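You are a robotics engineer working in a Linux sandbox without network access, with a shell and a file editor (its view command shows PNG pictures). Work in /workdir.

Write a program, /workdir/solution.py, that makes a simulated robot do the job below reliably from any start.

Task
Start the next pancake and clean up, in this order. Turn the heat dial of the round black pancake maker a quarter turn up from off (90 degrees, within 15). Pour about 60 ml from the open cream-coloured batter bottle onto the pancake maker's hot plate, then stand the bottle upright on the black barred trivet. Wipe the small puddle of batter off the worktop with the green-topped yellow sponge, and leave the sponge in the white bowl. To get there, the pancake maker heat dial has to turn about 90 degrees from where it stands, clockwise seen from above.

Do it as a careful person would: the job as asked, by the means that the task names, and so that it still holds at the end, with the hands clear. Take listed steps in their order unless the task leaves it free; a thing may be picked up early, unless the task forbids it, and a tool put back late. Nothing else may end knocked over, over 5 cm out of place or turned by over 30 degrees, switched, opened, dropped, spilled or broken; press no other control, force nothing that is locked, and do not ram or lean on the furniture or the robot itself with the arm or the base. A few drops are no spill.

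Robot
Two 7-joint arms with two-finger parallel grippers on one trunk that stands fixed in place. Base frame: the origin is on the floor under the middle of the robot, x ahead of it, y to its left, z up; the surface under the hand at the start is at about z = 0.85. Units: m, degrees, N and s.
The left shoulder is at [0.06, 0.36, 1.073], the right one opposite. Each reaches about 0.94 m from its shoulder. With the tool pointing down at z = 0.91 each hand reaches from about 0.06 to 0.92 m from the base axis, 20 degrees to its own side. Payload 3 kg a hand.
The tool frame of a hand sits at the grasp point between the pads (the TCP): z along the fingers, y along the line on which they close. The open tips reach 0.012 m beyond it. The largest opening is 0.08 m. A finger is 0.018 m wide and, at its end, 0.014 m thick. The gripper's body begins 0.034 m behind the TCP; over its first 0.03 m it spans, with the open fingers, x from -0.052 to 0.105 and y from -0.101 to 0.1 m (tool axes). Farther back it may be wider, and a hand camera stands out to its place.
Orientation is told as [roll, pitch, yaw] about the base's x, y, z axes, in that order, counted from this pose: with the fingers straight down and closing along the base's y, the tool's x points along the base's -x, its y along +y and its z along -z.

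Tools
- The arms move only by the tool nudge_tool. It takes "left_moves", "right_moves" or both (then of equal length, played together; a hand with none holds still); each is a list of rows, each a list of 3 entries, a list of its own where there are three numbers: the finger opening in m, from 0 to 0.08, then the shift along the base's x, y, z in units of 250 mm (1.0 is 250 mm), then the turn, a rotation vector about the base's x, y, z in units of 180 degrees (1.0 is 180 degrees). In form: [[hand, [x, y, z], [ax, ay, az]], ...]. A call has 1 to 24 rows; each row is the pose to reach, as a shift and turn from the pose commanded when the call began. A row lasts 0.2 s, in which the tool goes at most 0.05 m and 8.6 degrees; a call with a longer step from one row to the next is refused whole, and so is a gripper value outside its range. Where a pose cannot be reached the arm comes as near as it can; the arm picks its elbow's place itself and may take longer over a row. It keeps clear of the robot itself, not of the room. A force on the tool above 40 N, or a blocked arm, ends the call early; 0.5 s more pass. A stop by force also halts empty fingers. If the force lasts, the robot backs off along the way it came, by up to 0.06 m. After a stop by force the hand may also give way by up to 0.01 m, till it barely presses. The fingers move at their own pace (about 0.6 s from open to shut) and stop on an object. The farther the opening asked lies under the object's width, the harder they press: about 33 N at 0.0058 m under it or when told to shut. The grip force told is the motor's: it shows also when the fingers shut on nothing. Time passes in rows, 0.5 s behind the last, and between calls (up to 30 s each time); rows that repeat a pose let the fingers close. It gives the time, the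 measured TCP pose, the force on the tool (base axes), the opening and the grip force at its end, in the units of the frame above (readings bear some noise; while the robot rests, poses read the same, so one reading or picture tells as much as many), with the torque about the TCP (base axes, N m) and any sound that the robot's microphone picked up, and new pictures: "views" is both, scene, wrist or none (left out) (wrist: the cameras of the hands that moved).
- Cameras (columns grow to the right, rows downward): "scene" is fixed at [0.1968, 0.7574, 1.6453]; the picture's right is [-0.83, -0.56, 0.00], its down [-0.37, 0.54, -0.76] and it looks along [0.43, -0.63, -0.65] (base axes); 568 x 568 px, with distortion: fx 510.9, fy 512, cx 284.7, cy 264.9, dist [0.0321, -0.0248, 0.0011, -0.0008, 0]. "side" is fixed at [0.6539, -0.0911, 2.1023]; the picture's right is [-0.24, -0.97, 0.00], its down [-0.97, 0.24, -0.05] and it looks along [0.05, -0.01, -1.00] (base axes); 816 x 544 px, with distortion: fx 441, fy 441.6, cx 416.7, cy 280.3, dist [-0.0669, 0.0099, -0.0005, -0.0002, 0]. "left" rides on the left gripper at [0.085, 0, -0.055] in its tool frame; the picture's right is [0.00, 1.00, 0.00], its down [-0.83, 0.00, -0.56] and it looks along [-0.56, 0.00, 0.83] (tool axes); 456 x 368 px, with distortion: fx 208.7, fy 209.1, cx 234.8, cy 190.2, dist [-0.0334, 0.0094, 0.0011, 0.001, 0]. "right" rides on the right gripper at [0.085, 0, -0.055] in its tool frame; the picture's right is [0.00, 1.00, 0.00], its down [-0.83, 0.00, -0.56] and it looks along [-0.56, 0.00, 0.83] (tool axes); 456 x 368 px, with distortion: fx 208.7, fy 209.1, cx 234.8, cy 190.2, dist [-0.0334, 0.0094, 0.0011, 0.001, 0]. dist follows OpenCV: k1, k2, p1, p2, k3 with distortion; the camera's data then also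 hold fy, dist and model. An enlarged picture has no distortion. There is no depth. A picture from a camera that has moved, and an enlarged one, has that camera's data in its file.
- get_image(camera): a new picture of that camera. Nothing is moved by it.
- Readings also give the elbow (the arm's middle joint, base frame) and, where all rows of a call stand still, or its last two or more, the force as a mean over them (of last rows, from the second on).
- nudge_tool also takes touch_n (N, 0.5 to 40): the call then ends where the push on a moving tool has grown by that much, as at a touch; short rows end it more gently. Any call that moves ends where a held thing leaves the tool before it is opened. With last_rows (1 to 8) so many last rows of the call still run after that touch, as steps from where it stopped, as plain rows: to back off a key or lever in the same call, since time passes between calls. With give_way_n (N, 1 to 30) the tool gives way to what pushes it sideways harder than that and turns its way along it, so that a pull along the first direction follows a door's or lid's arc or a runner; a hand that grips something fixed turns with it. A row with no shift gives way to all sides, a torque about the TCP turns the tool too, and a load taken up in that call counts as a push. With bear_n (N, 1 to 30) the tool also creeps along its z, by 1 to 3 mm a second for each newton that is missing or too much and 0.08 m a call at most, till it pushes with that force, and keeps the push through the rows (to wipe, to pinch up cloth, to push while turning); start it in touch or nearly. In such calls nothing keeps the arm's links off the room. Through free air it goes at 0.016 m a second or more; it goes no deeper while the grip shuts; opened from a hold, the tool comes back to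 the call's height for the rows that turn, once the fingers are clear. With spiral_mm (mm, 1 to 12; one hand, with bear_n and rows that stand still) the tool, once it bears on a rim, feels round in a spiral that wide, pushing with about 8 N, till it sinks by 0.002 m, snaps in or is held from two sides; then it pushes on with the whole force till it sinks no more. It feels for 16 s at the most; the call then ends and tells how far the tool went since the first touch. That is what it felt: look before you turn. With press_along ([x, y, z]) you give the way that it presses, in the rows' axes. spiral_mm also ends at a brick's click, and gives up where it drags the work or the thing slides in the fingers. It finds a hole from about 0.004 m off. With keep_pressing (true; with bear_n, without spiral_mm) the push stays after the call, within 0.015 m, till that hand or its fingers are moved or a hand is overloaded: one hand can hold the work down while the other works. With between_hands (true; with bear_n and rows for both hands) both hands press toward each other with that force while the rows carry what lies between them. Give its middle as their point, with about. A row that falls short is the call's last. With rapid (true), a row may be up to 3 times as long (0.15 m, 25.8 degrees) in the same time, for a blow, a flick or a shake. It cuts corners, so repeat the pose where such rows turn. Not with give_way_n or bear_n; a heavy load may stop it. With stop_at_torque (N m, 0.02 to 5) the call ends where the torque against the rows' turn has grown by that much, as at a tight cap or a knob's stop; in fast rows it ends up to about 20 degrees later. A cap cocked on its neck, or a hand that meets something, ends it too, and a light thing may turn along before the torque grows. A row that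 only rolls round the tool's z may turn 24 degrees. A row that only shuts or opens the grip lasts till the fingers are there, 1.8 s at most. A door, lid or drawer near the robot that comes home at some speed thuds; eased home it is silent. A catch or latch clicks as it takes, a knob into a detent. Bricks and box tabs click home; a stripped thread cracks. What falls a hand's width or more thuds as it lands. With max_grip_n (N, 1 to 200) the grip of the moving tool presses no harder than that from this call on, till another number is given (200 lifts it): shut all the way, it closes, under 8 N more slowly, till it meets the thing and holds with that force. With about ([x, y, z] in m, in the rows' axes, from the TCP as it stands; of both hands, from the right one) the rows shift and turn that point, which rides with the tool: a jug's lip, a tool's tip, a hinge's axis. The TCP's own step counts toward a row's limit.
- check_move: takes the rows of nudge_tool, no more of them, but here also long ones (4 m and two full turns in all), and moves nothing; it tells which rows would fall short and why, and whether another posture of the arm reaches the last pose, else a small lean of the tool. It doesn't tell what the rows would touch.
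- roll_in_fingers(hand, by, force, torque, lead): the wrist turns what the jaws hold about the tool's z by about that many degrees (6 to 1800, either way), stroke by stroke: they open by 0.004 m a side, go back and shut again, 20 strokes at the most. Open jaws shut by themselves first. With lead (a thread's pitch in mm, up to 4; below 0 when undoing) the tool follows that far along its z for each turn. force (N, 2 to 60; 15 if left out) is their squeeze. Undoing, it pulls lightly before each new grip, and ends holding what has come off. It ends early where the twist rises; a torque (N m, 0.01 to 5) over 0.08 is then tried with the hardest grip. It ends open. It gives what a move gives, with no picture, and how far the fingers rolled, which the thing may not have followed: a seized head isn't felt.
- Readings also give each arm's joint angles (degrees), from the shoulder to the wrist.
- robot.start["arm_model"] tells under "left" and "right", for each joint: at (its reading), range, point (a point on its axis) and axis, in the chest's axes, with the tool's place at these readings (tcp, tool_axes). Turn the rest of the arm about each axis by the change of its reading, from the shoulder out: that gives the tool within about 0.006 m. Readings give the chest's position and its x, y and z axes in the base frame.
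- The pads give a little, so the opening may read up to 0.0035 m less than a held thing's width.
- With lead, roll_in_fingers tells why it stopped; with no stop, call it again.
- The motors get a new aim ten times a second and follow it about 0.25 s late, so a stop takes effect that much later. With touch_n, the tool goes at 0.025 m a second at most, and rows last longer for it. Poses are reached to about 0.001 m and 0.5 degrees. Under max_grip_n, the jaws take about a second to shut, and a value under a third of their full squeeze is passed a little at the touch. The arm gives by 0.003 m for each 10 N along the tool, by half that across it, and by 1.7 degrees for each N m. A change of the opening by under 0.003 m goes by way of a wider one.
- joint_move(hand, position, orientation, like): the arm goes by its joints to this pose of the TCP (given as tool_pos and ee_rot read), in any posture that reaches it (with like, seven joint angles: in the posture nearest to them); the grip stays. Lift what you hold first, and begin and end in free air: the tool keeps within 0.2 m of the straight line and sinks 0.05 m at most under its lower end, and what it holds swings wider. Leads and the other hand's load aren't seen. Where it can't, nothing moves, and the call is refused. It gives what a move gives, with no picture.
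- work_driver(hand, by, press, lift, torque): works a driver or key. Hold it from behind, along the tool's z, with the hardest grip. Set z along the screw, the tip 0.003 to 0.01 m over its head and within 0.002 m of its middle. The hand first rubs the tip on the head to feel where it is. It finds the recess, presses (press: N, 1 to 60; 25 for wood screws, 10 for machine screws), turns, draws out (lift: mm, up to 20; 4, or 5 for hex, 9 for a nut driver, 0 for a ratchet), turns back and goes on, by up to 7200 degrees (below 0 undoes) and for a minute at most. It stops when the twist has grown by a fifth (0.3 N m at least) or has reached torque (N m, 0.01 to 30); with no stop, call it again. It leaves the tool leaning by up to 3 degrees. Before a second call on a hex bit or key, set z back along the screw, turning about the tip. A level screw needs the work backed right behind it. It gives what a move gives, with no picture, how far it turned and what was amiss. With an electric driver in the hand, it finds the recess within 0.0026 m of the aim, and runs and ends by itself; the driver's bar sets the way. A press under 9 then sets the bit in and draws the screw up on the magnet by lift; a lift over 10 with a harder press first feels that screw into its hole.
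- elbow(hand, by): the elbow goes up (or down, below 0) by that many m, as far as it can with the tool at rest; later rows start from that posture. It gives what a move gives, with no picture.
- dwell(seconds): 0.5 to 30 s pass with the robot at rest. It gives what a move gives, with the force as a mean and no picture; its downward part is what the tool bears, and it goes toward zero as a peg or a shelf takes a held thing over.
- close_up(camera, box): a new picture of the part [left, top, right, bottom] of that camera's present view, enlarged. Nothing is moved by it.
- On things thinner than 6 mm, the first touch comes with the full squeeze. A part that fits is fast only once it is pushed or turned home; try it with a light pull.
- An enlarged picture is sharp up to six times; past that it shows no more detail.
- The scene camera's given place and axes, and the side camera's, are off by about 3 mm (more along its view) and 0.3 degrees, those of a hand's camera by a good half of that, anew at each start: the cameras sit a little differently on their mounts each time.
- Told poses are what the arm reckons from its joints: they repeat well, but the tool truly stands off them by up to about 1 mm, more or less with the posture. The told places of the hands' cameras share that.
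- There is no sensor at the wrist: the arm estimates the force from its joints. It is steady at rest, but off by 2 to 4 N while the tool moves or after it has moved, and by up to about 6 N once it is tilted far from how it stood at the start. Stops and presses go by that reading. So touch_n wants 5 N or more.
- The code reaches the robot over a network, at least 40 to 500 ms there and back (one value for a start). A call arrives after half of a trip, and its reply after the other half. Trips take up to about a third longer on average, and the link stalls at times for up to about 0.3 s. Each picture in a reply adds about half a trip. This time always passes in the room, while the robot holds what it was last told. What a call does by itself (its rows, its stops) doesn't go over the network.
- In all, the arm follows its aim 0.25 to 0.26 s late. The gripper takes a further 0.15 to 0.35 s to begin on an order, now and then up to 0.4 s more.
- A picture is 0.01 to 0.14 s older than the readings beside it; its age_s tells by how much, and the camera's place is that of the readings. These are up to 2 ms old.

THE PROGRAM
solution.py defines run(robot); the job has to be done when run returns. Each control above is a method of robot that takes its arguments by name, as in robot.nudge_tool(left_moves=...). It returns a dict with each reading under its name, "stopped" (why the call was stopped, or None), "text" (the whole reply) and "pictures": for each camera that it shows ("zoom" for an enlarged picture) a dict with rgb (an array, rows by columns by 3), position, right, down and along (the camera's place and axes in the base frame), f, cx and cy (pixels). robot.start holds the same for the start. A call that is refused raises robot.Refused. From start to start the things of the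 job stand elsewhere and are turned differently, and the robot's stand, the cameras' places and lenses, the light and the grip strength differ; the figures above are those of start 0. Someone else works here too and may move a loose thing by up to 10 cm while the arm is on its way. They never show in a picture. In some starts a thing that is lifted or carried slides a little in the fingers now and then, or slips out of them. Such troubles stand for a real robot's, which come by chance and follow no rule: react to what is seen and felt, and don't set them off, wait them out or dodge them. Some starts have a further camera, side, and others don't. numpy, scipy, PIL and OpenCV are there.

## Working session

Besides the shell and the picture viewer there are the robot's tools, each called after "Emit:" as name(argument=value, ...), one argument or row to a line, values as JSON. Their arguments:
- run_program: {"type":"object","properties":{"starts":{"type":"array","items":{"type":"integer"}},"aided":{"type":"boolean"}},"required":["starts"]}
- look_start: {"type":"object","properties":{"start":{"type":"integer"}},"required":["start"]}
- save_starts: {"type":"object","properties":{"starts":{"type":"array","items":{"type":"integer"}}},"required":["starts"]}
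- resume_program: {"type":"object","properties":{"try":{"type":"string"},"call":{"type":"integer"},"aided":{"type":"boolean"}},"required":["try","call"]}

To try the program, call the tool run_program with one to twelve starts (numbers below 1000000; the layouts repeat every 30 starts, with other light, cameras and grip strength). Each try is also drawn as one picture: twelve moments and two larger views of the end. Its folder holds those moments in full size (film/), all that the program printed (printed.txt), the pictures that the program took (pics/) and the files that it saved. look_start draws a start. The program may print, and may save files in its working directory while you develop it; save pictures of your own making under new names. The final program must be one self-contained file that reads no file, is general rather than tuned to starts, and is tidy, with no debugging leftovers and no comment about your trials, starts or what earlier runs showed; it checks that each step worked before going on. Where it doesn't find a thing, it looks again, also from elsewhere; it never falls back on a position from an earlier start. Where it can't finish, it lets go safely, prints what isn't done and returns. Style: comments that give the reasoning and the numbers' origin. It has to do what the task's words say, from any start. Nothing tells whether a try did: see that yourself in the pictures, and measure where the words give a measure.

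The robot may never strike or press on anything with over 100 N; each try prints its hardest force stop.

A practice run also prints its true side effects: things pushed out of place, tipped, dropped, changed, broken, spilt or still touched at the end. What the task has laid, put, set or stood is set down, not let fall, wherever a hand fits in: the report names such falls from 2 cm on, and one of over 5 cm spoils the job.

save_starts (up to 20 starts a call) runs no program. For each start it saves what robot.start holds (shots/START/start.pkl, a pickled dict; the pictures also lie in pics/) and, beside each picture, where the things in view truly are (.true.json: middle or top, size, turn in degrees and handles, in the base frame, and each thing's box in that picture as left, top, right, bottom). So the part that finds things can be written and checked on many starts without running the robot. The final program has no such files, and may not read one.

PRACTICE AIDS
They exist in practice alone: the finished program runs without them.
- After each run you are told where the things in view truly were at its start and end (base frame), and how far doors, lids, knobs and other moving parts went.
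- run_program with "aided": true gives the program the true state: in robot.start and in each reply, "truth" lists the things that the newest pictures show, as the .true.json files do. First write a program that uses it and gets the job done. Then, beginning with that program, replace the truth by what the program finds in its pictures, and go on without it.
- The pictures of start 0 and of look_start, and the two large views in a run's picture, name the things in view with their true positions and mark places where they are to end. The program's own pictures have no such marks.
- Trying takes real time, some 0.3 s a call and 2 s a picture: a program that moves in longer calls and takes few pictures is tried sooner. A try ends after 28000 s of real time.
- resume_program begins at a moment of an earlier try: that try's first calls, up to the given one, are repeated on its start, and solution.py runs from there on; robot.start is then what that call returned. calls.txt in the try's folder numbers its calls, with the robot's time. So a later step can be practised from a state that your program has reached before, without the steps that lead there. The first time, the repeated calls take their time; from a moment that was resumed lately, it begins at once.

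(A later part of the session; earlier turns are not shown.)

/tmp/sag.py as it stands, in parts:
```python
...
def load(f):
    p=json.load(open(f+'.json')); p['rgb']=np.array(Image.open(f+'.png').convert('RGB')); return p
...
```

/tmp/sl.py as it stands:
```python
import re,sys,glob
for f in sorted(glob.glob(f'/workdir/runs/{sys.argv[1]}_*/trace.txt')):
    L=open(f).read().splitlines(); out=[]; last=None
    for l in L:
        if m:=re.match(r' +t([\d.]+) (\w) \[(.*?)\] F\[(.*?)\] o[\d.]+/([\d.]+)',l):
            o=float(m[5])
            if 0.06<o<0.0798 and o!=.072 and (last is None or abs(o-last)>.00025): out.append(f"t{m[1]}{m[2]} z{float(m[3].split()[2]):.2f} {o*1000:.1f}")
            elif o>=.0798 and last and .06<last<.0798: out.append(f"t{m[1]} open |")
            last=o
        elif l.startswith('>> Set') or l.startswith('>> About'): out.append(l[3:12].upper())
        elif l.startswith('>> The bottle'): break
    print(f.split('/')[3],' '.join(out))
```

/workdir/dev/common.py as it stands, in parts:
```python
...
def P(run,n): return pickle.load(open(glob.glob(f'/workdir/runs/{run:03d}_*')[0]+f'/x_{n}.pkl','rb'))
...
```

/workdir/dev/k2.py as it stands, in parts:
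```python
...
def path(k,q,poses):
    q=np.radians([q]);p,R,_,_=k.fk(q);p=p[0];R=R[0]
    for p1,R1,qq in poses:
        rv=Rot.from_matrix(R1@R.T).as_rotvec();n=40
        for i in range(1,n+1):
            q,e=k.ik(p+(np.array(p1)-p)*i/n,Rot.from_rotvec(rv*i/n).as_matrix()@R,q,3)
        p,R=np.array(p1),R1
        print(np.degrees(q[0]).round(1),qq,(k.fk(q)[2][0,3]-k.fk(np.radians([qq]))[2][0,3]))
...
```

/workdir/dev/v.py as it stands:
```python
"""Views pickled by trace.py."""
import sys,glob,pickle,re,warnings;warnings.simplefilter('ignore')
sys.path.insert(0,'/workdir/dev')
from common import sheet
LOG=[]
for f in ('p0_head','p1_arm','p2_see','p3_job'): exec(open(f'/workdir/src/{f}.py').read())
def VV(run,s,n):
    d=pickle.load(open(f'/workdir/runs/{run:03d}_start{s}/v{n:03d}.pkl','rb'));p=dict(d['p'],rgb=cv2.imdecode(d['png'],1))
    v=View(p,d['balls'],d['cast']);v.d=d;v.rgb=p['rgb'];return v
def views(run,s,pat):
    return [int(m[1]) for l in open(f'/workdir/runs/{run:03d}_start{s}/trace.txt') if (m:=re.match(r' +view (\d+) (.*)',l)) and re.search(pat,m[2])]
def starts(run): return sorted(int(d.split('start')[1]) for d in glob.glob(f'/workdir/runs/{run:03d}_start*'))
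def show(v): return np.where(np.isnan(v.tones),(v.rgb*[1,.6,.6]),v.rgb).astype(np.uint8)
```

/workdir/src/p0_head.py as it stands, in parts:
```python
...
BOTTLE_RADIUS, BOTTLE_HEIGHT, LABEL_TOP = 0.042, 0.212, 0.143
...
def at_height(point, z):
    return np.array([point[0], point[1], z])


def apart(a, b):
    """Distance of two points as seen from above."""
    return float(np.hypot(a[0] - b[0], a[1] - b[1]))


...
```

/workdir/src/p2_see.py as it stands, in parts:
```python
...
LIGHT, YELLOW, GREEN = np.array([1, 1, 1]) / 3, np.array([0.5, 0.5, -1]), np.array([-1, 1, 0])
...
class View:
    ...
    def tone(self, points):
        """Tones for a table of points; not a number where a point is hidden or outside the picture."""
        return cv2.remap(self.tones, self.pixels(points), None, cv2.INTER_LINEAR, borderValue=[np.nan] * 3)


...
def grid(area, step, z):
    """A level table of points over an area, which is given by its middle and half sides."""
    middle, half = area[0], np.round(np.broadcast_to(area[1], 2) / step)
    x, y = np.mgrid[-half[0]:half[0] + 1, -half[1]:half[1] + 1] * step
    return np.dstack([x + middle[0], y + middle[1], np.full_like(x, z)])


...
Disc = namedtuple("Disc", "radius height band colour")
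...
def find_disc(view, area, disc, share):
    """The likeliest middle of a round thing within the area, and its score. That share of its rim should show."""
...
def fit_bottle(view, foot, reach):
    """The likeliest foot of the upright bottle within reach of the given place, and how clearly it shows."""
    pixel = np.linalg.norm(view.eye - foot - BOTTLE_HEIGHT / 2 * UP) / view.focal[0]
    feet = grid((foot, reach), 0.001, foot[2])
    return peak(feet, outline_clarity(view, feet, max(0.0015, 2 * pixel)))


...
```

Emit:
run_program(
  starts=[460117,700016,75,63,610004,620015,630016,640007,650028,660019,670019,680006],
)

```text
start 460117: the program ran to its end; ended at 222 s after 164 calls; force stops 0; side effects: none; picture: runs/038_start460117/film.png
truly, at the start (base frame, m): pancake maker heat dial middle [0.556, 0.341, 0.894], turned to 0.0 degrees (shut 0.0, open 180.0); batter bottle middle [0.441, 0.002, 0.956], turned -36.0 degrees; pancake maker middle [0.709, 0.295, 0.883], turned 163.0 degrees; trivet middle [0.513, -0.412, 0.859], turned -131.0 degrees; sponge middle [0.497, -0.219, 0.866]; cereal bowl middle [0.896, -0.342, 0.884], turned 100.0 degrees
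truly, at the end (base frame, m): pancake maker heat dial middle [0.556, 0.341, 0.894], turned to 90.0 degrees (shut 0.0, open 180.0); batter bottle middle [0.515, -0.412, 0.974], turned -50.0 degrees; pancake maker middle [0.709, 0.295, 0.883], turned 163.0 degrees; trivet middle [0.513, -0.412, 0.859], turned -131.0 degrees; sponge middle [0.902, -0.347, 0.892]; cereal bowl middle [0.896, -0.342, 0.884], turned 100.0 degrees; pancake middle [0.806, -0.1, 0.86]; dinner plate middle [0.805, -0.1, 0.861], turned 180.0 degrees
truly, parts that move: pancake maker heat dial turns from 0 (shut) to 180 (open) degrees: 0 at the start, 0 to 90 on the way, 90 at the end
The heat dial stands at 90 degrees.
About 67 ml of batter are on the hot plate.
The bottle stands on the trivet.
The puddle is wiped up.
The sponge lies in the bowl.
The job is done.

start 700016: the program ran to its end; ended at 347 s after 199 calls; force stops 0; side effects: none; picture: runs/038_start700016/film.png
truly, at the start (base frame, m): pancake maker heat dial middle [0.556, 0.292, 0.894], turned to 0.0 degrees (shut 0.0, open 180.0); batter bottle middle [0.461, -0.073, 0.956], turned -116.0 degrees; pancake maker middle [0.709, 0.245, 0.883], turned 163.0 degrees; trivet middle [0.53, -0.402, 0.859], turned -89.0 degrees; sponge middle [0.452, -0.259, 0.866]; cereal bowl middle [0.716, -0.523, 0.884], turned 97.0 degrees
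truly, at the end (base frame, m): pancake maker heat dial middle [0.556, 0.292, 0.894], turned to 89.2 degrees (shut 0.0, open 180.0); batter bottle middle [0.529, -0.399, 0.974], turned -104.0 degrees; pancake maker middle [0.709, 0.245, 0.883], turned 163.0 degrees; trivet middle [0.53, -0.402, 0.859], turned -89.0 degrees; sponge middle [0.719, -0.521, 0.891]; cereal bowl middle [0.716, -0.523, 0.884], turned 97.0 degrees; grey turner middle [0.945, -0.7, 0.879], turned 180.0 degrees
truly, parts that move: pancake maker heat dial turns from 0 (shut) to 180 (open) degrees: 0 at the start, 0 to 89.2 on the way, 89.2 at the end
The heat dial stands at 88 degrees.
Setback: the bottle has slid toward the finger tips.
About 58 ml of batter are on the hot plate.
The bottle stands on the trivet.
The puddle is wiped up.
The sponge lies in the bowl.
The job is done.

start 75: the program ran to its end; ended at 236 s after 160 calls; force stops 0; side effects: none; picture: runs/038_start75/film.png
truly, at the start (base frame, m): pancake maker heat dial middle [0.556, 0.392, 0.894], turned to 0.0 degrees (shut 0.0, open 180.0); batter bottle middle [0.509, 0.048, 0.956], turned 80.0 degrees; pancake maker middle [0.709, 0.345, 0.883], turned 163.0 degrees; trivet middle [0.503, -0.324, 0.859], turned -166.0 degrees; sponge middle [0.64, -0.15, 0.866]; cereal bowl middle [0.789, -0.398, 0.884], turned -11.0 degrees; pancake middle [0.806, -0.05, 0.86]; dinner plate middle [0.805, -0.05, 0.861], turned -180.0 degrees
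truly, at the end (base frame, m): pancake maker heat dial middle [0.556, 0.392, 0.894], turned to 89.6 degrees (shut 0.0, open 180.0); batter bottle middle [0.497, -0.324, 0.974], turned 81.0 degrees; pancake maker middle [0.709, 0.345, 0.883], turned 163.0 degrees; trivet middle [0.503, -0.324, 0.859], turned -166.0 degrees; sponge middle [0.789, -0.399, 0.89]; cereal bowl middle [0.789, -0.398, 0.884], turned -11.0 degrees; grey turner middle [0.945, -0.6, 0.879], turned 180.0 degrees
truly, parts that move: pancake maker heat dial turns from 0 (shut) to 180 (open) degrees: 0 at the start, 0 to 89.6 on the way, 89.6 at the end; second tool unit drawer slides from 0 (shut) to 475 (open) mm: 0 at the start, 0 to 0 on the way, 0 at the end
The heat dial stands at 90 degrees.
About 56 ml of batter are on the hot plate.
The bottle stands on the trivet.
The puddle is wiped up.
The sponge lies in the bowl.
The job is done.

start 63: the program ran to its end; ended at 425 s after 254 calls; force stops 0; side effects: none; picture: runs/038_start63/film.png
truly, at the start (base frame, m): pancake maker heat dial middle [0.556, 0.391, 0.894], turned to 0.0 degrees (shut 0.0, open 180.0); batter bottle middle [0.448, 0.054, 0.956], turned 75.0 degrees; pancake maker middle [0.709, 0.345, 0.883], turned 163.0 degrees; trivet middle [0.504, -0.346, 0.859], turned -128.0 degrees; sponge middle [0.64, -0.15, 0.866]; cereal bowl middle [0.905, -0.316, 0.884], turned 140.0 degrees
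truly, at the end (base frame, m): pancake maker heat dial middle [0.556, 0.391, 0.894], turned to 90.0 degrees (shut 0.0, open 180.0); batter bottle middle [0.499, -0.348, 0.974], turned 46.0 degrees; pancake maker middle [0.709, 0.345, 0.883], turned 163.0 degrees; trivet middle [0.504, -0.346, 0.859], turned -128.0 degrees; sponge middle [0.911, -0.31, 0.893]; cereal bowl middle [0.905, -0.316, 0.884], turned 140.0 degrees; pancake middle [0.806, -0.05, 0.86]; dinner plate middle [0.805, -0.05, 0.861], turned 180.0 degrees
truly, parts that move: pancake maker heat dial turns from 0 (shut) to 180 (open) degrees: 0 at the start, 0 to 90 on the way, 90 at the end
The heat dial stands at 89 degrees.
Setback: the bottle has slid toward the finger tips.
About 61 ml of batter are on the hot plate.
Setback: nothing bears the bottle.
The bottle stands on the trivet.
The puddle is wiped up.
The sponge lies in the bowl.
The job is done.

start 610004: the program ran to its end; ended at 218 s after 158 calls; force stops 0; side effects: none; picture: runs/038_start610004/film.png
truly, at the start (base frame, m): pancake maker heat dial middle [0.556, 0.342, 0.894], turned to 0.0 degrees (shut 0.0, open 180.0); batter bottle middle [0.488, -0.013, 0.956], turned 97.0 degrees; pancake maker middle [0.709, 0.295, 0.883], turned 163.0 degrees; trivet middle [0.518, -0.374, 0.859], turned 80.0 degrees; sponge middle [0.64, -0.2, 0.866]; cereal bowl middle [0.851, -0.39, 0.884], turned -23.0 degrees
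truly, at the end (base frame, m): pancake maker heat dial middle [0.556, 0.341, 0.894], turned to 89.0 degrees (shut 0.0, open 180.0); batter bottle middle [0.518, -0.377, 0.974], turned 77.0 degrees; pancake maker middle [0.709, 0.295, 0.883], turned 163.0 degrees; trivet middle [0.518, -0.374, 0.859], turned 80.0 degrees; sponge middle [0.856, -0.392, 0.891]; cereal bowl middle [0.851, -0.39, 0.884], turned -23.0 degrees; pancake middle [0.806, -0.1, 0.86]; dinner plate middle [0.805, -0.1, 0.861], turned -180.0 degrees
truly, parts that move: pancake maker heat dial turns from 0 (shut) to 180 (open) degrees: 0 at the start, 0 to 89.1 on the way, 89 at the end
The heat dial stands at 88 degrees.
About 67 ml of batter are on the hot plate.
The bottle stands on the trivet.
The puddle is wiped up.
The sponge lies in the bowl.
The job is done.

start 620015: the program ran to its end; ended at 278 s after 159 calls; force stops 0; side effects: none; picture: runs/038_start620015/film.png
truly, at the start (base frame, m): pancake maker heat dial middle [0.556, 0.342, 0.894], turned to 0.0 degrees (shut 0.0, open 180.0); batter bottle middle [0.477, -0.008, 0.956], turned 9.0 degrees; pancake maker middle [0.709, 0.295, 0.883], turned 163.0 degrees; trivet middle [0.486, -0.385, 0.859], turned -27.0 degrees; sponge middle [0.64, -0.2, 0.866]; cereal bowl middle [0.898, -0.426, 0.884], turned 149.0 degrees
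truly, at the end (base frame, m): pancake maker heat dial middle [0.556, 0.342, 0.894], turned to 89.4 degrees (shut 0.0, open 180.0); batter bottle middle [0.487, -0.386, 0.974], turned -20.0 degrees; pancake maker middle [0.709, 0.295, 0.883], turned 163.0 degrees; trivet middle [0.486, -0.385, 0.859], turned -27.0 degrees; sponge middle [0.905, -0.434, 0.893]; cereal bowl middle [0.898, -0.426, 0.884], turned 149.0 degrees; grey turner middle [0.945, -0.65, 0.879], turned 180.0 degrees; pancake middle [0.806, -0.1, 0.86]; dinner plate middle [0.805, -0.1, 0.861], turned -180.0 degrees
truly, parts that move: pancake maker heat dial turns from 0 (shut) to 180 (open) degrees: 0 at the start, 0 to 89.5 on the way, 89.4 at the end
The heat dial stands at 88 degrees.
About 54 ml of batter are on the hot plate.
The bottle stands on the trivet.
The puddle is wiped up.
The sponge lies in the bowl.
The job is done.

start 630016: the program ran to its end; ended at 294 s after 204 calls; force stops 0; side effects: none; picture: runs/038_start630016/film.png
truly, at the start (base frame, m): pancake maker heat dial middle [0.506, 0.392, 0.894], turned to 0.0 degrees (shut 0.0, open 180.0); batter bottle middle [0.396, -0.039, 0.956], turned 99.0 degrees; pancake maker middle [0.659, 0.345, 0.883], turned 163.0 degrees; trivet middle [0.436, -0.371, 0.859], turned 7.0 degrees; sponge middle [0.649, -0.28, 0.866]; cereal bowl middle [0.807, -0.32, 0.884], turned 105.0 degrees
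truly, at the end (base frame, m): pancake maker heat dial middle [0.506, 0.392, 0.894], turned to 90.1 degrees (shut 0.0, open 180.0); batter bottle middle [0.435, -0.37, 0.974], turned 87.0 degrees; pancake maker middle [0.659, 0.345, 0.883], turned 163.0 degrees; trivet middle [0.436, -0.371, 0.859], turned 7.0 degrees; sponge middle [0.808, -0.32, 0.89]; cereal bowl middle [0.807, -0.32, 0.884], turned 105.0 degrees; pancake middle [0.756, -0.05, 0.86]; dinner plate middle [0.755, -0.05, 0.861], turned 180.0 degrees
truly, parts that move: pancake maker heat dial turns from 0 (shut) to 180 (open) degrees: 0 at the start, 0 to 90.1 on the way, 90.1 at the end; top tool unit drawer slides from 0 (shut) to 475 (open) mm: 0 at the start, 0 to 0 on the way, 0 at the end
The heat dial stands at 89 degrees.
Setback: the bottle has slid toward the finger tips.
About 59 ml of batter are on the hot plate.
The bottle stands on the trivet.
The puddle is wiped up.
The sponge lies in the bowl.
The job is done.

start 640007: the program ran to its end; ended at 224 s after 151 calls; force stops 0; side effects: none; picture: runs/038_start640007/film.png
truly, at the start (base frame, m): pancake maker heat dial middle [0.506, 0.341, 0.894], turned to 0.0 degrees (shut 0.0, open 180.0); batter bottle middle [0.397, -0.045, 0.956], turned -43.0 degrees; pancake maker middle [0.659, 0.295, 0.883], turned 163.0 degrees; trivet middle [0.475, -0.356, 0.859], turned -9.0 degrees; sponge middle [0.59, -0.2, 0.866]; cereal bowl middle [0.68, -0.415, 0.884], turned 0.0 degrees
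truly, at the end (base frame, m): pancake maker heat dial middle [0.506, 0.341, 0.894], turned to 90.2 degrees (shut 0.0, open 180.0); batter bottle middle [0.476, -0.353, 0.974], turned -55.0 degrees; pancake maker middle [0.659, 0.295, 0.883], turned 163.0 degrees; trivet middle [0.475, -0.356, 0.859], turned -9.0 degrees; sponge middle [0.68, -0.415, 0.89]; cereal bowl middle [0.68, -0.415, 0.884], turned 0.0 degrees; pancake middle [0.756, -0.1, 0.86]; dinner plate middle [0.755, -0.1, 0.861], turned 180.0 degrees
truly, parts that move: pancake maker heat dial turns from 0 (shut) to 180 (open) degrees: 0 at the start, 0 to 90.3 on the way, 90.2 at the end
The heat dial stands at 90 degrees.
About 63 ml of batter are on the hot plate.
The bottle stands on the trivet.
The puddle is wiped up.
The sponge lies in the bowl.
The job is done.

start 650028: the program ran to its end; ended at 296 s after 188 calls; force stops 0; side effects: none; picture: runs/038_start650028/film.png
truly, at the start (base frame, m): pancake maker heat dial middle [0.556, 0.391, 0.894], turned to 0.0 degrees (shut 0.0, open 180.0); batter bottle middle [0.61, 0.076, 0.956], turned -90.0 degrees; pancake maker middle [0.709, 0.345, 0.883], turned 163.0 degrees; trivet middle [0.503, -0.404, 0.859], turned 155.0 degrees; sponge middle [0.471, -0.208, 0.866]; cereal bowl middle [0.727, -0.394, 0.884], turned -81.0 degrees; pancake middle [0.806, -0.05, 0.86]; dinner plate middle [0.805, -0.05, 0.861], turned 180.0 degrees
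truly, at the end (base frame, m): pancake maker heat dial middle [0.556, 0.391, 0.894], turned to 89.8 degrees (shut 0.0, open 180.0); batter bottle middle [0.508, -0.405, 0.974], turned -108.0 degrees; pancake maker middle [0.709, 0.345, 0.883], turned 163.0 degrees; trivet middle [0.503, -0.404, 0.859], turned 155.0 degrees; sponge middle [0.73, -0.395, 0.891]; cereal bowl middle [0.727, -0.394, 0.884], turned -81.0 degrees; grey turner middle [0.945, -0.6, 0.879], turned 180.0 degrees
truly, parts that move: pancake maker heat dial turns from 0 (shut) to 180 (open) degrees: 0 at the start, 0 to 90 on the way, 89.8 at the end
The heat dial stands at 90 degrees.
Setback: the right arm did not get through: stopped in row 6 (right hand): the held thing left the tool; the commanded pose is now the measured one.
About 57 ml of batter are on the hot plate.
The bottle stands on the trivet.
The puddle is wiped up.
The sponge lies in the bowl.
The job is done.

start 660019: the program ran to its end; ended at 242 s after 162 calls; force stops 0; side effects: none; picture: runs/038_start660019/film.png
truly, at the start (base frame, m): pancake maker heat dial middle [0.556, 0.342, 0.894], turned to 0.0 degrees (shut 0.0, open 180.0); batter bottle middle [0.443, -0.135, 0.956], turned -119.0 degrees; pancake maker middle [0.709, 0.295, 0.883], turned 163.0 degrees; trivet middle [0.51, -0.3, 0.859], turned -180.0 degrees; sponge middle [0.64, -0.2, 0.866]; cereal bowl middle [0.732, -0.379, 0.884], turned -133.0 degrees
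truly, at the end (base frame, m): pancake maker heat dial middle [0.556, 0.342, 0.894], turned to 89.0 degrees (shut 0.0, open 180.0); batter bottle middle [0.515, -0.302, 0.974], turned -92.0 degrees; pancake maker middle [0.709, 0.295, 0.883], turned 163.0 degrees; trivet middle [0.51, -0.3, 0.859], turned -180.0 degrees; sponge middle [0.734, -0.379, 0.891]; cereal bowl middle [0.732, -0.379, 0.884], turned -133.0 degrees; pancake middle [0.806, -0.1, 0.86]; dinner plate middle [0.805, -0.1, 0.861], turned -180.0 degrees
truly, parts that move: pancake maker heat dial turns from 0 (shut) to 180 (open) degrees: 0 at the start, 0 to 89.3 on the way, 89 at the end
The heat dial stands at 88 degrees.
About 66 ml of batter are on the hot plate.
The bottle stands on the trivet.
The puddle is wiped up.
The sponge lies in the bowl.
The job is done.

start 670019: the program ran to its end; ended at 659 s after 438 calls; force stops 0; side effects: none; picture: runs/038_start670019/film.png
truly, at the start (base frame, m): pancake maker heat dial middle [0.456, 0.442, 0.894], turned to 0.0 degrees (shut 0.0, open 180.0); batter bottle middle [0.367, 0.068, 0.956], turned 77.0 degrees; pancake maker middle [0.609, 0.395, 0.883], turned 163.0 degrees; trivet middle [0.416, -0.392, 0.859], turned 96.0 degrees; sponge middle [0.54, -0.1, 0.866]; cereal bowl middle [0.854, -0.237, 0.884], turned 108.0 degrees; pancake middle [0.706, 0.0, 0.86]; dinner plate middle [0.705, 0.0, 0.861], turned -180.0 degrees
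truly, at the end (base frame, m): pancake maker heat dial middle [0.456, 0.442, 0.894], turned to 90.1 degrees (shut 0.0, open 180.0); batter bottle middle [0.413, -0.386, 0.974], turned 93.0 degrees; pancake maker middle [0.609, 0.395, 0.883], turned 163.0 degrees; trivet middle [0.416, -0.392, 0.859], turned 96.0 degrees; sponge middle [0.861, -0.237, 0.891]; cereal bowl middle [0.854, -0.237, 0.884], turned 108.0 degrees; pancake middle [0.706, 0.0, 0.86]; dinner plate middle [0.705, 0.0, 0.861], turned -180.0 degrees; grey turner middle [0.845, -0.55, 0.879], turned 180.0 degrees
truly, parts that move: pancake maker heat dial turns from 0 (shut) to 180 (open) degrees: 0 at the start, 0 to 90.3 on the way, 90.1 at the end; second tool unit drawer slides from 0 (shut) to 475 (open) mm: 0 at the start, 0 to 0 on the way, 0 at the end
The heat dial stands at 90 degrees.
Setback: the bottle has slid toward the finger tips.
Setback: the bottle has slid toward the finger tips.
Setback: the right arm did not get through: stopped in row 6 (right hand): the held thing left the tool; the commanded pose is now the measured one.
Setback: the bottle is not to be seen.
Setback: the bottle has slid toward the finger tips.
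Setback: the bottle has slid toward the finger tips.
About 61 ml of batter are on the hot plate.
The bottle stands on the trivet.
The puddle is wiped up.
The sponge lies in the bowl.
The job is done.

start 680006: the program ran to its end; ended at 450 s after 285 calls; force stops 0; side effects: none; picture: runs/038_start680006/film.png
truly, at the start (base frame, m): pancake maker heat dial middle [0.556, 0.291, 0.894], turned to 0.0 degrees (shut 0.0, open 180.0); batter bottle middle [0.461, -0.073, 0.956], turned -116.0 degrees; pancake maker middle [0.709, 0.245, 0.883], turned 163.0 degrees; trivet middle [0.53, -0.402, 0.859], turned -89.0 degrees; sponge middle [0.452, -0.259, 0.866]; cereal bowl middle [0.716, -0.523, 0.884], turned 97.0 degrees
truly, at the end (base frame, m): pancake maker heat dial middle [0.555, 0.291, 0.894], turned to 89.8 degrees (shut 0.0, open 180.0); batter bottle middle [0.529, -0.402, 0.974], turned -34.0 degrees; pancake maker middle [0.709, 0.245, 0.883], turned 163.0 degrees; trivet middle [0.53, -0.402, 0.859], turned -89.0 degrees; sponge middle [0.717, -0.522, 0.89]; cereal bowl middle [0.716, -0.523, 0.884], turned 97.0 degrees; grey turner middle [0.945, -0.7, 0.879], turned 180.0 degrees
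truly, parts that move: pancake maker heat dial turns from 0 (shut) to 180 (open) degrees: 0 at the start, 0 to 89.8 on the way, 89.8 at the end
The heat dial stands at 89 degrees.
Setback: the bottle has slid toward the finger tips.
About 61 ml of batter are on the hot plate.
Setback: the bottle has slid toward the finger tips.
The bottle stands on the trivet.
The puddle is wiped up.
The sponge lies in the bowl.
The job is done.
```

```bash
cd /workdir && python3 /tmp/sl.py 038 | cut -c1-700; grep -h bottle_sag runs/038_*/trace.txt | awk '{printf "%.3f\n",$2}' | sort | uniq -c | tr '\n' ';'; echo; grep -n "nothing bears" -B9 -A14 runs/038_start63/trace.txt | cut -c1-170
```

```text
038_start460117 t78.1r z0.95 74.7 t80.0 open | t85.3r z0.94 79.3 ABOUT 67  t124.0r z1.04 77.5 t132.1 open | t137.3r z0.94 64.0 t140.0 open |
038_start610004 t100.5r z1.05 79.4 ABOUT 67  t128.4 open | t133.9r z0.94 64.0 t136.7 open |
038_start620015 t93.0r z0.94 79.7 t117.8r z1.05 79.4 ABOUT 54  t169.2 open | t175.7r z0.94 63.9 t179.6 open |
038_start63 t100.6r z0.94 79.4 t105.8r z1.04 75.8 SETBACK:  t115.6 open | t122.3r z0.93 64.1 t125.6 open | t174.2r z0.95 79.6 ABOUT 61  t217.7r z1.05 74.9 t224.3r z0.98 62.6 t228.4r z0.94 63.7 SETBACK:  t230.1r z0.94 79.7 t287.6 open | t289.1r z0.96 77.9 t291.4 open | t298.3r z0.96 79.4 t314.3 open | t320.9r z0.94 64.1 t324.2 open |
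038_start630016 t82.7r z0.95 79.4 t95.1r z1.04 77.7 SETBACK:  t107.1 open | t112.9r z0.93 64.0 t115.7 open | t155.7r z0.95 79.4 t174.0r z1.04 79.1 ABOUT 59  t196.0r z1.04 77.7 t203.9 open | t209.3r z0.94 64.0 t212.2 open |
038_start640007 t84.0r z0.95 79.4 ABOUT 63  t130.2 open | t135.9r z0.94 64.0 t139.5 open |
038_start650028 t99.0r z1.05 63.6 SETBACK:  t100.7r z1.05 79.7 t146.1 open | ABOUT 57  t196.9 open | t203.0r z0.94 64.0 t206.0 open |
038_start660019 t82.2r z0.94 79.1 t95.6r z1.04 78.6 ABOUT 66  t118.6l z1.25 77.2 t143.0 open | t148.8r z0.94 64.0 t151.8 open |
038_start670019 t85.3r z0.95 79.5 t97.5r z1.04 77.0 SETBACK:  t108.9 open | t114.7r z0.93 64.0 t117.7 open | t163.4r z0.95 76.2 t165.8 open | t172.1r z0.94 79.5 t184.5r z1.04 78.1 SETBACK:  t189.4r z1.04 76.6 t196.9 open | t202.8r z0.93 64.0 t205.7 open | t249.2r z0.95 75.5 t251.5 open | t257.4r z0.95 79.5 t262.2r z1.04 64.0 SETBACK:  t263.5 open | SETBACK:  t359.4r z0.94 79.5 t363.4r z1.04 78.4 SETBACK:  t373.2 open | t379.2r z0.93 64.0 t382.2 open | t422.0r z0.95 78.4 t424.5 open | t430.6r z0.94 79.2 t446.3r z1.04 77.3 SETBACK:  t450.6r z1.05 75.5 t458.0 open | t463.9r z0.93 64.0 t466.9 open | t513.4r z0.94 79.5 t536.3r z1.05 79.2 ABOUT 61  t566.7 open | t572.5r z0.94 64.0 t576.2 open |
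038_start680006 t89.0r z0.95 78.5 t91.6 open | t98.0r z0.95 79.4 t112.2r z1.04 76.8 SETBACK:  t124.5 open | t130.6r z0.93 64.1 t133.6 open | t176.8r z0.95 76.6 t179.4 open | t185.6r z0.95 79.0 t188.0r z0.96 78.2 t216.1r z1.04 76.8 ABOUT 61  SETBACK:  t231.7 open | t237.6r z0.93 64.1 t240.7 open | t291.6r z0.95 76.3 t294.2 open | t300.9r z0.95 78.0 t302.9 open | t309.3r z0.95 79.2 t351.0 open | t357.4r z0.94 64.1 t361.2 open |
038_start700016 t96.9r z0.95 79.6 t112.6r z1.04 77.3 SETBACK:  t124.6 open | t131.5r z0.93 64.0 t134.9 open | ABOUT 58  t219.3l z1.25 77.7 t236.7 open | t243.5r z0.95 64.0 t246.8 open |
038_start75 t86.0r z0.94 77.9 t88.4 open | t94.5r z0.95 79.6 ABOUT 56  t132.6r z1.04 74.2 t140.7 open | t146.6r z0.96 64.1 t149.6 open |
      2 -0.002;     15 0.000;     21 0.002;      4 0.004;      1 0.006;
186-      t211.3 l [0.4501 0.5999 1.2498] F[ 0.6 -1.2  1.4] o0.0799/0.0794  
187-      t217.7 r [ 0.4974 -0.3107  1.0451] F[-0.8 -1.8 -2.8] o0.0749/0.0749  
188-      t219.0 r [ 0.4888 -0.3322  1.0447] F[-0.9 -3.3 -3.5] o0.0749/0.0749  
189-  travel carry_bottle_over/r [] q[   4.  -17.   24.  162. -107.   72.  -29.] [ 0.4888 -0.3322  1.0447]
190-   view 29 scene look_closely stand_bottle
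191-   view 30 scene stand_bottle attempt
192-    locate trivet 0.35 [ 0.515 -0.351  0.868] [0.616]
193-      t224.3 r [ 0.4883 -0.3318  0.9849] F[-2.7 -3.2 -0.8] o0.0626/0.0626 stopped in row 13 (right hand): the held thing left the tool; the commanded pose is now the 
194-      t228.4 r [ 0.4881 -0.3326  0.9387] F[-3.7 -4.4  0.7] o0.0637/0.0637  
195:>> Setback: nothing bears the bottle.
196-      t230.1 r [ 0.4883 -0.3326  0.9385] F[-3.4 -4.4  0.7] o0.0797/0.0797  
197-      t231.1 r [ 0.4883 -0.3326  0.9385] F[-3.4 -4.6  0.7] o0.0797/0.0797  
198-      t233.1 r [ 0.4422 -0.2946  0.9387] F[-0.2 -2.7 -0.4] o0.0797/0.0797  
199-      t234.3 l [0.4498 0.6    1.2499] F[ 0.2 -0.1  2. ] o0.0799/0.0797  
200-      t235.3 l [0.4498 0.6    1.2499] F[ 0.3 -0.1  2.1] o0.0799/0.0797  
201-      t237.4 l [0.4498 0.6    1.2499] F[ 0.2 -0.1  2. ] o0.0799/0.0797  
202-  travel park/l [] q[ -1. -20. -25. 111.  -8.  87. -24.] [0.4498 0.6    1.2499]
203-      t238.6 l [0.4498 0.6    1.2499] F[ 0.2 -0.2  2.1] o0.0799/0.0797  
204-      t240.0 r [ 0.423  -0.2778  0.9385] F[ 1.3 -4.1 -1. ] o0.0797/0.0797  
205-      t246.1 r [ 0.5837 -0.3712  1.2331] F[-0.1 -0.9 -0.6] o0.0797/0.0797  
206-      t247.5 r [ 0.6    -0.3803  1.2498] F[-1.2 -1.8 -0.4] o0.0797/0.0797  
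207-  travel park/r [] q[-6. -3.  4. 96. -0. 87. -2.] [ 0.6    -0.3803  1.2498]
208-      t249.1 r [ 0.5998 -0.3801  1.2506] F[-1.5 -1.2 -1.1] o0.0797/0.0797  
209-      t253.9 r [ 0.5022 -0.3249  1.2682] F[ 0.1 -0.9 -0.1] o0.0797/0.0797  
```

```bash
cd /workdir && grep -n ">> Setback: the right arm" -B7 -A22 runs/038_start650028/trace.txt | sed 's/stopped in row \([0-9]*\).*measured one/STOP\1/' | cut -c1-150 | grep -v 'locate [ptsd]\|locate bowl'; echo; grep -n ">> Setback: the right arm" -B7 -A75 runs/038_start670019/trace.txt | cut -c1-150 | grep -v 'locate [ptsd]\|locate bowl\|o0.080./0.080\|o0.0799/0.0799'
```

```text
94-    fit_bottle (array([0.617, 0.074, 0.85 ]), np.float64(0.7205495409711141)) [0.721]
95-      t90.4 r [0.584  0.0932 0.9453] F[1.2 4.  2.4] o0.0799/0.0799  
96-      t92.6 r [0.6051 0.0808 0.9454] F[0.3 1.6 4.4] o0.0799/0.0799  
97-      t93.9 r [0.6052 0.0804 0.9452] F[1.1 0.7 3. ] o0.0797/0.0797  
98-      t94.8 r [0.6052 0.0804 0.9452] F[1.3 0.3 2.5] o0.0797/0.0797  
99-      t96.2 r [0.6059 0.081  0.9544] F[ 2.4  0.4 -0.8] o0.0797/0.0797  
100-      t99.0 r [0.6056 0.0809 1.0451] F[2.8 0.8 2.2] o0.0636/0.0636 STOP6']
101:>> Setback: the right arm did not get through: STOP6.
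102-      t100.7 r [0.6056 0.0809 1.0451] F[2.6 0.7 2.4] o0.0797/0.0797  
103-      t101.6 r [0.6056 0.0809 1.0451] F[2.7 0.6 2.4] o0.0797/0.0797  
104-      t103.5 r [0.5535 0.111  1.0453] F[2.4 0.1 1.1] o0.0797/0.0797  
105-      t104.7 l [0.45   0.5998 1.2493] F[-0.8  0.4  0.5] o0.0799/0.0797  
106-      t105.6 l [0.45   0.5998 1.2493] F[-1.   0.2  0.3] o0.0799/0.0797  
107-      t107.4 l [0.45   0.5998 1.2493] F[-1.1  0.5  0.5] o0.0799/0.0797  
108-  travel park/l [] q[ 12. -23. -34. 111. -13.  88. -20.] [0.45   0.5998 1.2493]
109-      t108.3 l [0.45   0.5998 1.2493] F[-1.   0.6  0.7] o0.0799/0.0797  
110-      t114.6 r [ 0.5921 -0.2981  1.2419] F[ 1.6  1.2 -0.5] o0.0797/0.0797  
111-      t116.3 r [ 0.6003 -0.3803  1.25  ] F[1.6 0.4 1.5] o0.0797/0.0797  
112-  travel park/r [] q[ 5. -3. -7. 96. -0. 87. -2.] [ 0.6003 -0.3803  1.25  ]
113-      t117.4 r [ 0.6003 -0.38    1.25  ] F[1.5 0.1 1.6] o0.0797/0.0797  
114-      t119.2 l [0.4502 0.5997 1.2492] F[-0.9  0.6 -0.2] o0.0799/0.0797  
115-  travel park/l [] q[ 12. -23. -34. 111. -13.  88. -20.] [0.4502 0.5997 1.2492]
116-      t120.1 l [0.4501 0.5998 1.2493] F[-1.1 -0.1  0. ] o0.0799/0.0797  
117-      t127.9 r [ 0.6111 -0.0592  1.264 ] F[1.5 2.  2.5] o0.0797/0.0797  
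118-      t130.4 r [0.6154 0.0569 1.2681] F[0.7 0.3 1.8] o0.0797/0.0797  
119-  travel watch/r [] q[  18.   16.   24.   76.  -10.   71. -168.] [0.6154 0.0569 1.2681]
120-   view 18 right find take_bottle

238-      t257.4 r [0.3716 0.0758 0.9451] F[-1.2  3.8  2.3] o0.0795/0.0795  
239-      t258.3 r [0.3716 0.0758 0.9451] F[-1.3  3.6  2. ] o0.0795/0.0795  
240-      t259.6 r [0.3709 0.0756 0.9551] F[-0.2  3.8 -2. ] o0.0795/0.0795  
241-      t262.2 r [0.3721 0.0758 1.045 ] F[-1.   3.5  1.4] o0.0640/0.0640 stopped in row 6 (right hand): the held thing left the tool; the commanded 
242:>> Setback: the right arm did not get through: stopped in row 6 (right hand): the held thing left the tool; the commanded pose is now the measured
249-  travel park/l [] q[ -0. -20. -26. 111.  -9.  87. -24.] [0.4499 0.6    1.25  ]
253-  travel park/r [] q[ 21.  -4. -22.  96.  -1.  87.  -1.] [ 0.5995 -0.38    1.2494]
256-  travel park/l [] q[ -0. -20. -26. 111.  -9.  87. -24.] [0.4499 0.6    1.25  ]
259-  travel watch/r [] q[ 40.  12.   5.  73.  13. 108.  48.] [0.42   0.0683 1.2682]
260-   view 30 right find take_bottle
265-    locate bottle 0.35 None [0.976 0.078]
267-  travel watch/r [] q[ 28.  14.  -4.  70.  17. 106.  58.] [ 0.5568 -0.0591  1.2686]
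268-   view 31 right find take_bottle
273-    locate bottle 0.35 None [0.427 0.618]
275-  travel watch/r [] q[  9.  22.  -3.  58. -15. 111. -57.] [ 0.6693 -0.3435  1.2682]
276-   view 32 right find take_bottle
280-    locate bottle 0.35 None [0.114 0.051]
282-  travel watch/r [] q[  1.   6.  -6.  92.   7.  74. -37.] [ 0.683  -0.3967  1.2221]
283-   view 33 right find take_bottle
287-    locate bottle 0.35 None [0. 0.]
289-  travel watch/r [] q[ -6.  -3. -14.  91.   3. 111.  11.] [ 0.496  -0.509   1.2689]
290-   view 34 right find take_bottle
294-    locate bottle 0.35 None [0. 0.]
296-  travel watch/r [] q[  7. -20.   3. 111.  19.  95.  71.] [ 0.4589 -0.2161  1.2681]
297-   view 35 right find take_bottle
302-    locate bottle 0.35 None [0.164 0.333]
304-  travel watch/r [] q[ 34.  30.  25.  58. -23.  94.  85.] [0.5329 0.1467 1.2219]
305-   view 36 right find take_bottle
309-    locate bottle 0.35 None [0.305 0.   ]
310->> Setback: the bottle is not to be seen.
316-  travel park/l [] q[ -0. -20. -26. 111.  -9.  87. -24.] [0.4499 0.5998 1.25  ]
```

```bash
cd /workdir && sed -n 316,335p runs/038_start670019/trace.txt | grep -v ' t[0-9]' | cut -c1-140; cat > /tmp/q.py <<'EOF'
import sys; sys.path.insert(0,'/workdir/dev')
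from v import *
ims=[]
for n in (30,31,35,36,37,32):
    v=VV(38,670019,n); ims.append(show(v)); print(n,v.eye,v.d['places']['bottle'])
cv2.imwrite('/tmp/a.png',np.vstack([np.hstack(ims[:3]),np.hstack(ims[3:])])[...,::-1])
EOF
python3 /tmp/q.py; cat dev/reg.py
```

```text
  travel park/l [] q[ -0. -20. -26. 111.  -9.  87. -24.] [0.4499 0.5998 1.25  ]
  travel park/r [] q[-3. -3.  0. 96. -0. 87. -2.] [ 0.6    -0.3804  1.25  ]
  travel park/l [] q[ -0. -20. -26. 111.  -9.  87. -24.] [0.4498 0.5998 1.2499]
  travel watch/r [] q[ 28.  20.  28.  62.  -1. 117.  25.] [0.4176 0.0775 1.2679]
   view 37 right find take_bottle
    locate pancake maker 0.6 [0.6187 0.3734 0.912 ] [0.698]
    locate trivet 0.6 [ 0.4175 -0.386   0.868 ] [0.752]
    locate bowl 0.6 [ 0.853 -0.236  0.918] [0.878]
    locate dinner plate 0.6 [ 0.7027 -0.0013  0.872 ] [0.923]
    locate sponge 0.6 [   0.5395   -0.1003 -179.1367] 
    locate bottle 0.35 None [0.963 0.09 ]
  travel watch/r [] q[ 16.  24.  18.  56.   4. 117.  35.] [ 0.5592 -0.0507  1.2683]
   view 38 right find take_bottle
30 [0.358  0.0697 1.3475] [0.40099128 0.06818602 0.85      ]
31 [ 0.5032 -0.0261  1.3483] [0.40099128 0.06818602 0.85      ]
35 [ 0.4277 -0.1607  1.3478] [0.40099128 0.06818602 0.85      ]
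36 [0.4522 0.1951 1.2601] [0.40099128 0.06818602 0.85      ]
37 [0.3641 0.0476 1.3477] [0.40099128 0.06818602 0.85      ]
32 [ 0.6381 -0.3962  1.3479] [0.40099128 0.06818602 0.85      ]
"""Replays the perception of traced runs at a given exposure (worktop's brightest channel; 0 = as taken)."""
import sys; sys.path.insert(0,'/workdir/dev')
from v import *
pk=peak
def peak(*a):
    r=pk(*a); SC.append(r[1]); return r
import v as V_; V_.peak=peak; SC=[]
def vec(t):
    m=re.search(r'\[([^]]*)\]',t); return np.array([float(x) for x in m[1].replace(',',' ').split()]) if m else None
def replay(run,s,level,only=None):
    L=open(f'/workdir/runs/{run:03d}_start{s}/trace.txt').read().splitlines()
    casts,gains,out={}, {}, []; K=Job.__new__(Job); puddle=None; sc={}
    for l in L:
        if m:=re.match(r' +view (\d+) (\w+) (\w+) (\w+)',l):
            n,cam,f1,f2=int(m[1]),m[2],m[3],m[4]; view=None
            if only and cam not in only: continue
            d=pickle.load(open(f'/workdir/runs/{run:03d}_start{s}/v{n:03d}.pkl','rb'));p=dict(d['p'],rgb=cv2.imdecode(d['png'],1))
            if cam not in gains:
                v0=View(p,d['balls']); raw=np.log(cv2.GaussianBlur(p['rgb'].astype(np.float32),(0,0),.7)+5)
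                top=np.exp(np.nanmedian(raw[...,2]-v0.tones[...,2])+v0.cast.max()-v0.cast[2])-5
                gains[cam]=max(1,level/top)
            if gains[cam]>1: p['rgb']=np.clip(p['rgb']*gains[cam],0,255).astype(np.uint8)
            view=View(p,d['balls'],casts.get(cam)); casts[cam]=view.cast; K.places,K.held=d['places'],d['held']
        elif view is None if 'view' in dir() else True: continue
        elif m:=re.match(r' +locate ([a-z ]+) (0\.\d+) (None|\[[^]]*\])',l):
            name,proof,ref=m[1],float(m[2]),vec(m[3])
            key={'turn_dial':'pancake maker','take_bottle':'bottle','pour':'pancake maker','stand_bottle':'bottle','take_sponge':'sponge','leave_sponge':'bowl','sponge_in_bowl':'bowl'}.get(f2) if f1=='find' else None
            if proof>.5 and name!=key: continue
            del SC[:]; r=K.locate(name,view,WORK_AREA if proof>.5 else (K.places[name],.12),proof)
            if name=='bowl': sc.setdefault('bowl',[]).append(round(float(SC[0]),2))
            if r is None and proof>.5: r=K.confirm(name,view)
            if r is None or ref is not None and apart(r,ref)>0.005: out.append(f'v{n} {name} {proof} {"none" if r is None else round(apart(r,ref),3)}')
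        elif l.startswith('    fit_bottle'):
            ref=vec(l); r,c=fit_bottle(view,ref,0.015)
            if c<.6 or apart(r,ref)>.002: out.append(f'v{n} fit {c:.2f} {apart(r,ref):.4f}')
        elif l.startswith('    find_panel'):
            ref=float(l.split()[1]); facing=ref; r=find_panel(view,pickle.load(open(f'/workdir/runs/{run:03d}_start{s}/v{n+1:03d}.pkl','rb'))['places']['pancake maker'])
            if r is None or abs(r-ref)>2: out.append(f'v{n} panel {r} {ref}')
        elif l.startswith('    read_dial'):
            ref=float(re.search(r'float64\(([-\d.]+)',l)[1]); r=read_dial(view,vec(l),facing)
            if r is None or abs(r[1]-ref)>3: out.append(f'v{n} dial {r} {ref}')
        elif l.startswith('    batter'):
            ref=float(l.split()[1])
            if f1=='poured': a=len(find_batter(view,(K.places['pancake maker'],.11),.9191,pancake))*.04
            else:
                if f2=='find_puddle': puddle=vec(l)
                K.spot(view,['dinner plate'])
                a=len(find_batter(view,WORK_AREA if f2=='find_puddle' else (puddle,.1),.85,batter,[(K.places[k],DISCS[k].radius+.015) for k in DISCS if k in K.places]))*.04
                sc.setdefault('puddle',[]).append(round(a))
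            if abs(a-ref)>0.06*ref+(ref>0)*2: out.append(f'v{n} {f1} {a:.1f}/{ref}')
    print(run,s,{k[0]:round(float(g),2) for k,g in gains.items()},sc,'; '.join(out),flush=True)
if __name__=='__main__':
    level=float(sys.argv[1])
    for run in eval(sys.argv[2]):
        for s in starts(run): replay(run,s,level,sys.argv[3:] or None)
```

View /tmp/a.png

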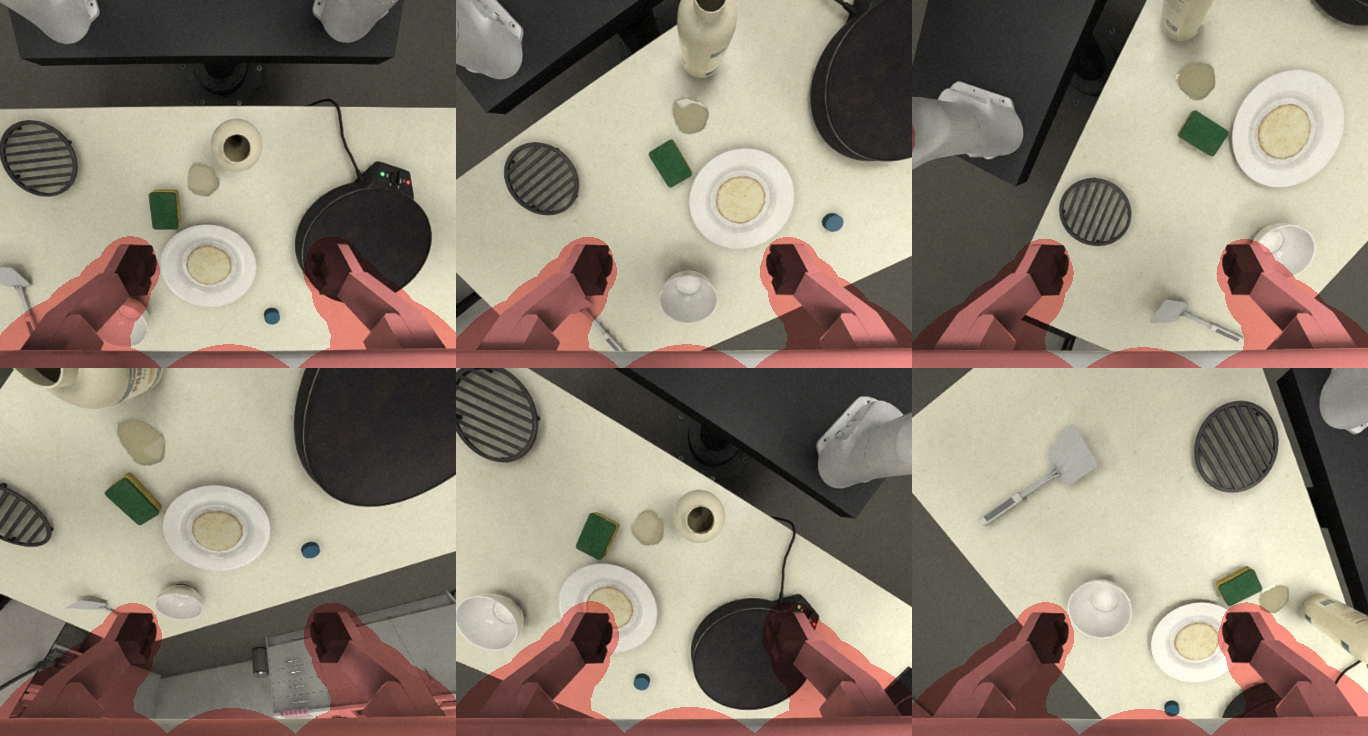

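```bash
cd /workdir && cat > /tmp/q2.py <<'EOF'
import sys; sys.path.insert(0,'/workdir/dev')
from v import *
rows=[]
for run in eval(sys.argv[1]):
  for s in starts(run):
    for n in views(run,s,'right (find|take_stock|batter_on)'):
        v=VV(run,s,n); P=v.d['places']
        if 'bottle' not in P: continue
        b=P['bottle']
        # best mouth near the nadir, on the floor believed
        m,sc=find_disc(v,(v.eye,0.1),Disc(0.018,b[2]+BOTTLE_HEIGHT,0.016,dim_cream),0.6)
        if sc<0.3: continue
        li=np.nanmean(v.tone(grid((m,0.008),0.002,m[2]))@LIGHT)
        rows.append((apart(m,b)<0.06,run,s,n,apart(m,v.eye),sc,fit_bottle(v,at_height(m,b[2]),0.006)[1],li))
np.save(sys.argv[2],np.array(rows))
EOF
(OMP_NUM_THREADS=1 python3 /tmp/q2.py '[26,28]' /tmp/r1.npy & OMP_NUM_THREADS=1 python3 /tmp/q2.py '[31,38]' /tmp/r2.npy; wait); python3 - <<'EOF'
import numpy as np
np.set_printoptions(precision=2,suppress=True,linewidth=200)
R=np.vstack([np.load('/tmp/r1.npy'),np.load('/tmp/r2.npy')])
for t in (1,0):
    A=R[R[:,0]==t]; print(t,len(A)); print(np.percentile(A[:,4:],[0,2,10,50,90,98,100],axis=0).T)
A=R[R[:,0]==1]; print(A[np.argsort(A[:,5]+A[:,6])[:8],1:])
A=R[R[:,0]==0]; print(A[np.argsort(A[:,7])[:8],1:])
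EOF
```

```text
1 160
[[ 0.02  0.03  0.04  0.04  0.1   0.11  0.12]
 [ 0.36  0.65  0.89  0.95  0.97  0.97  0.98]
 [ 0.08  0.15  0.49  0.72  0.77  0.79  0.82]
 [-2.11 -1.91 -1.84 -1.61 -0.9  -0.86 -0.8 ]]
0 7
[[ 0.08  0.09  0.09  0.1   0.11  0.12  0.12]
 [ 0.31  0.31  0.31  0.37  0.43  0.46  0.46]
 [ 0.09  0.09  0.11  0.28  0.43  0.43  0.43]
 [-2.17 -2.1  -1.81 -0.52 -0.46 -0.44 -0.44]]
[[    28.       58.        4.        0.1       0.36      0.41     -1.15]
 [    38.       63.       31.        0.03      0.9       0.1      -1.68]
 [    38.   670019.       30.        0.02      0.94      0.08     -1.3 ]
 [    38.   670019.       37.        0.03      0.96      0.09     -1.37]
 [    28.       62.        4.        0.11      0.63      0.46     -1.61]
 [    31.       71.        4.        0.03      0.97      0.13     -1.15]
 [    28.       55.        4.        0.11      0.7       0.41     -1.73]
 [    26.       55.        4.        0.11      0.7       0.42     -1.72]]
[[    28.       59.       31.        0.1       0.41      0.12     -2.17]
 [    28.       59.       30.        0.1       0.38      0.12     -1.58]
 [    26.       54.       32.        0.08      0.46      0.09     -1.5 ]
 [    38.   700016.       34.        0.09      0.33      0.28     -0.52]
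 [    26.       56.       34.        0.1       0.37      0.43     -0.51]
 [    28.       66.       35.        0.1       0.32      0.43     -0.48]
 [    28.       62.       34.        0.12      0.31      0.37     -0.44]]
```

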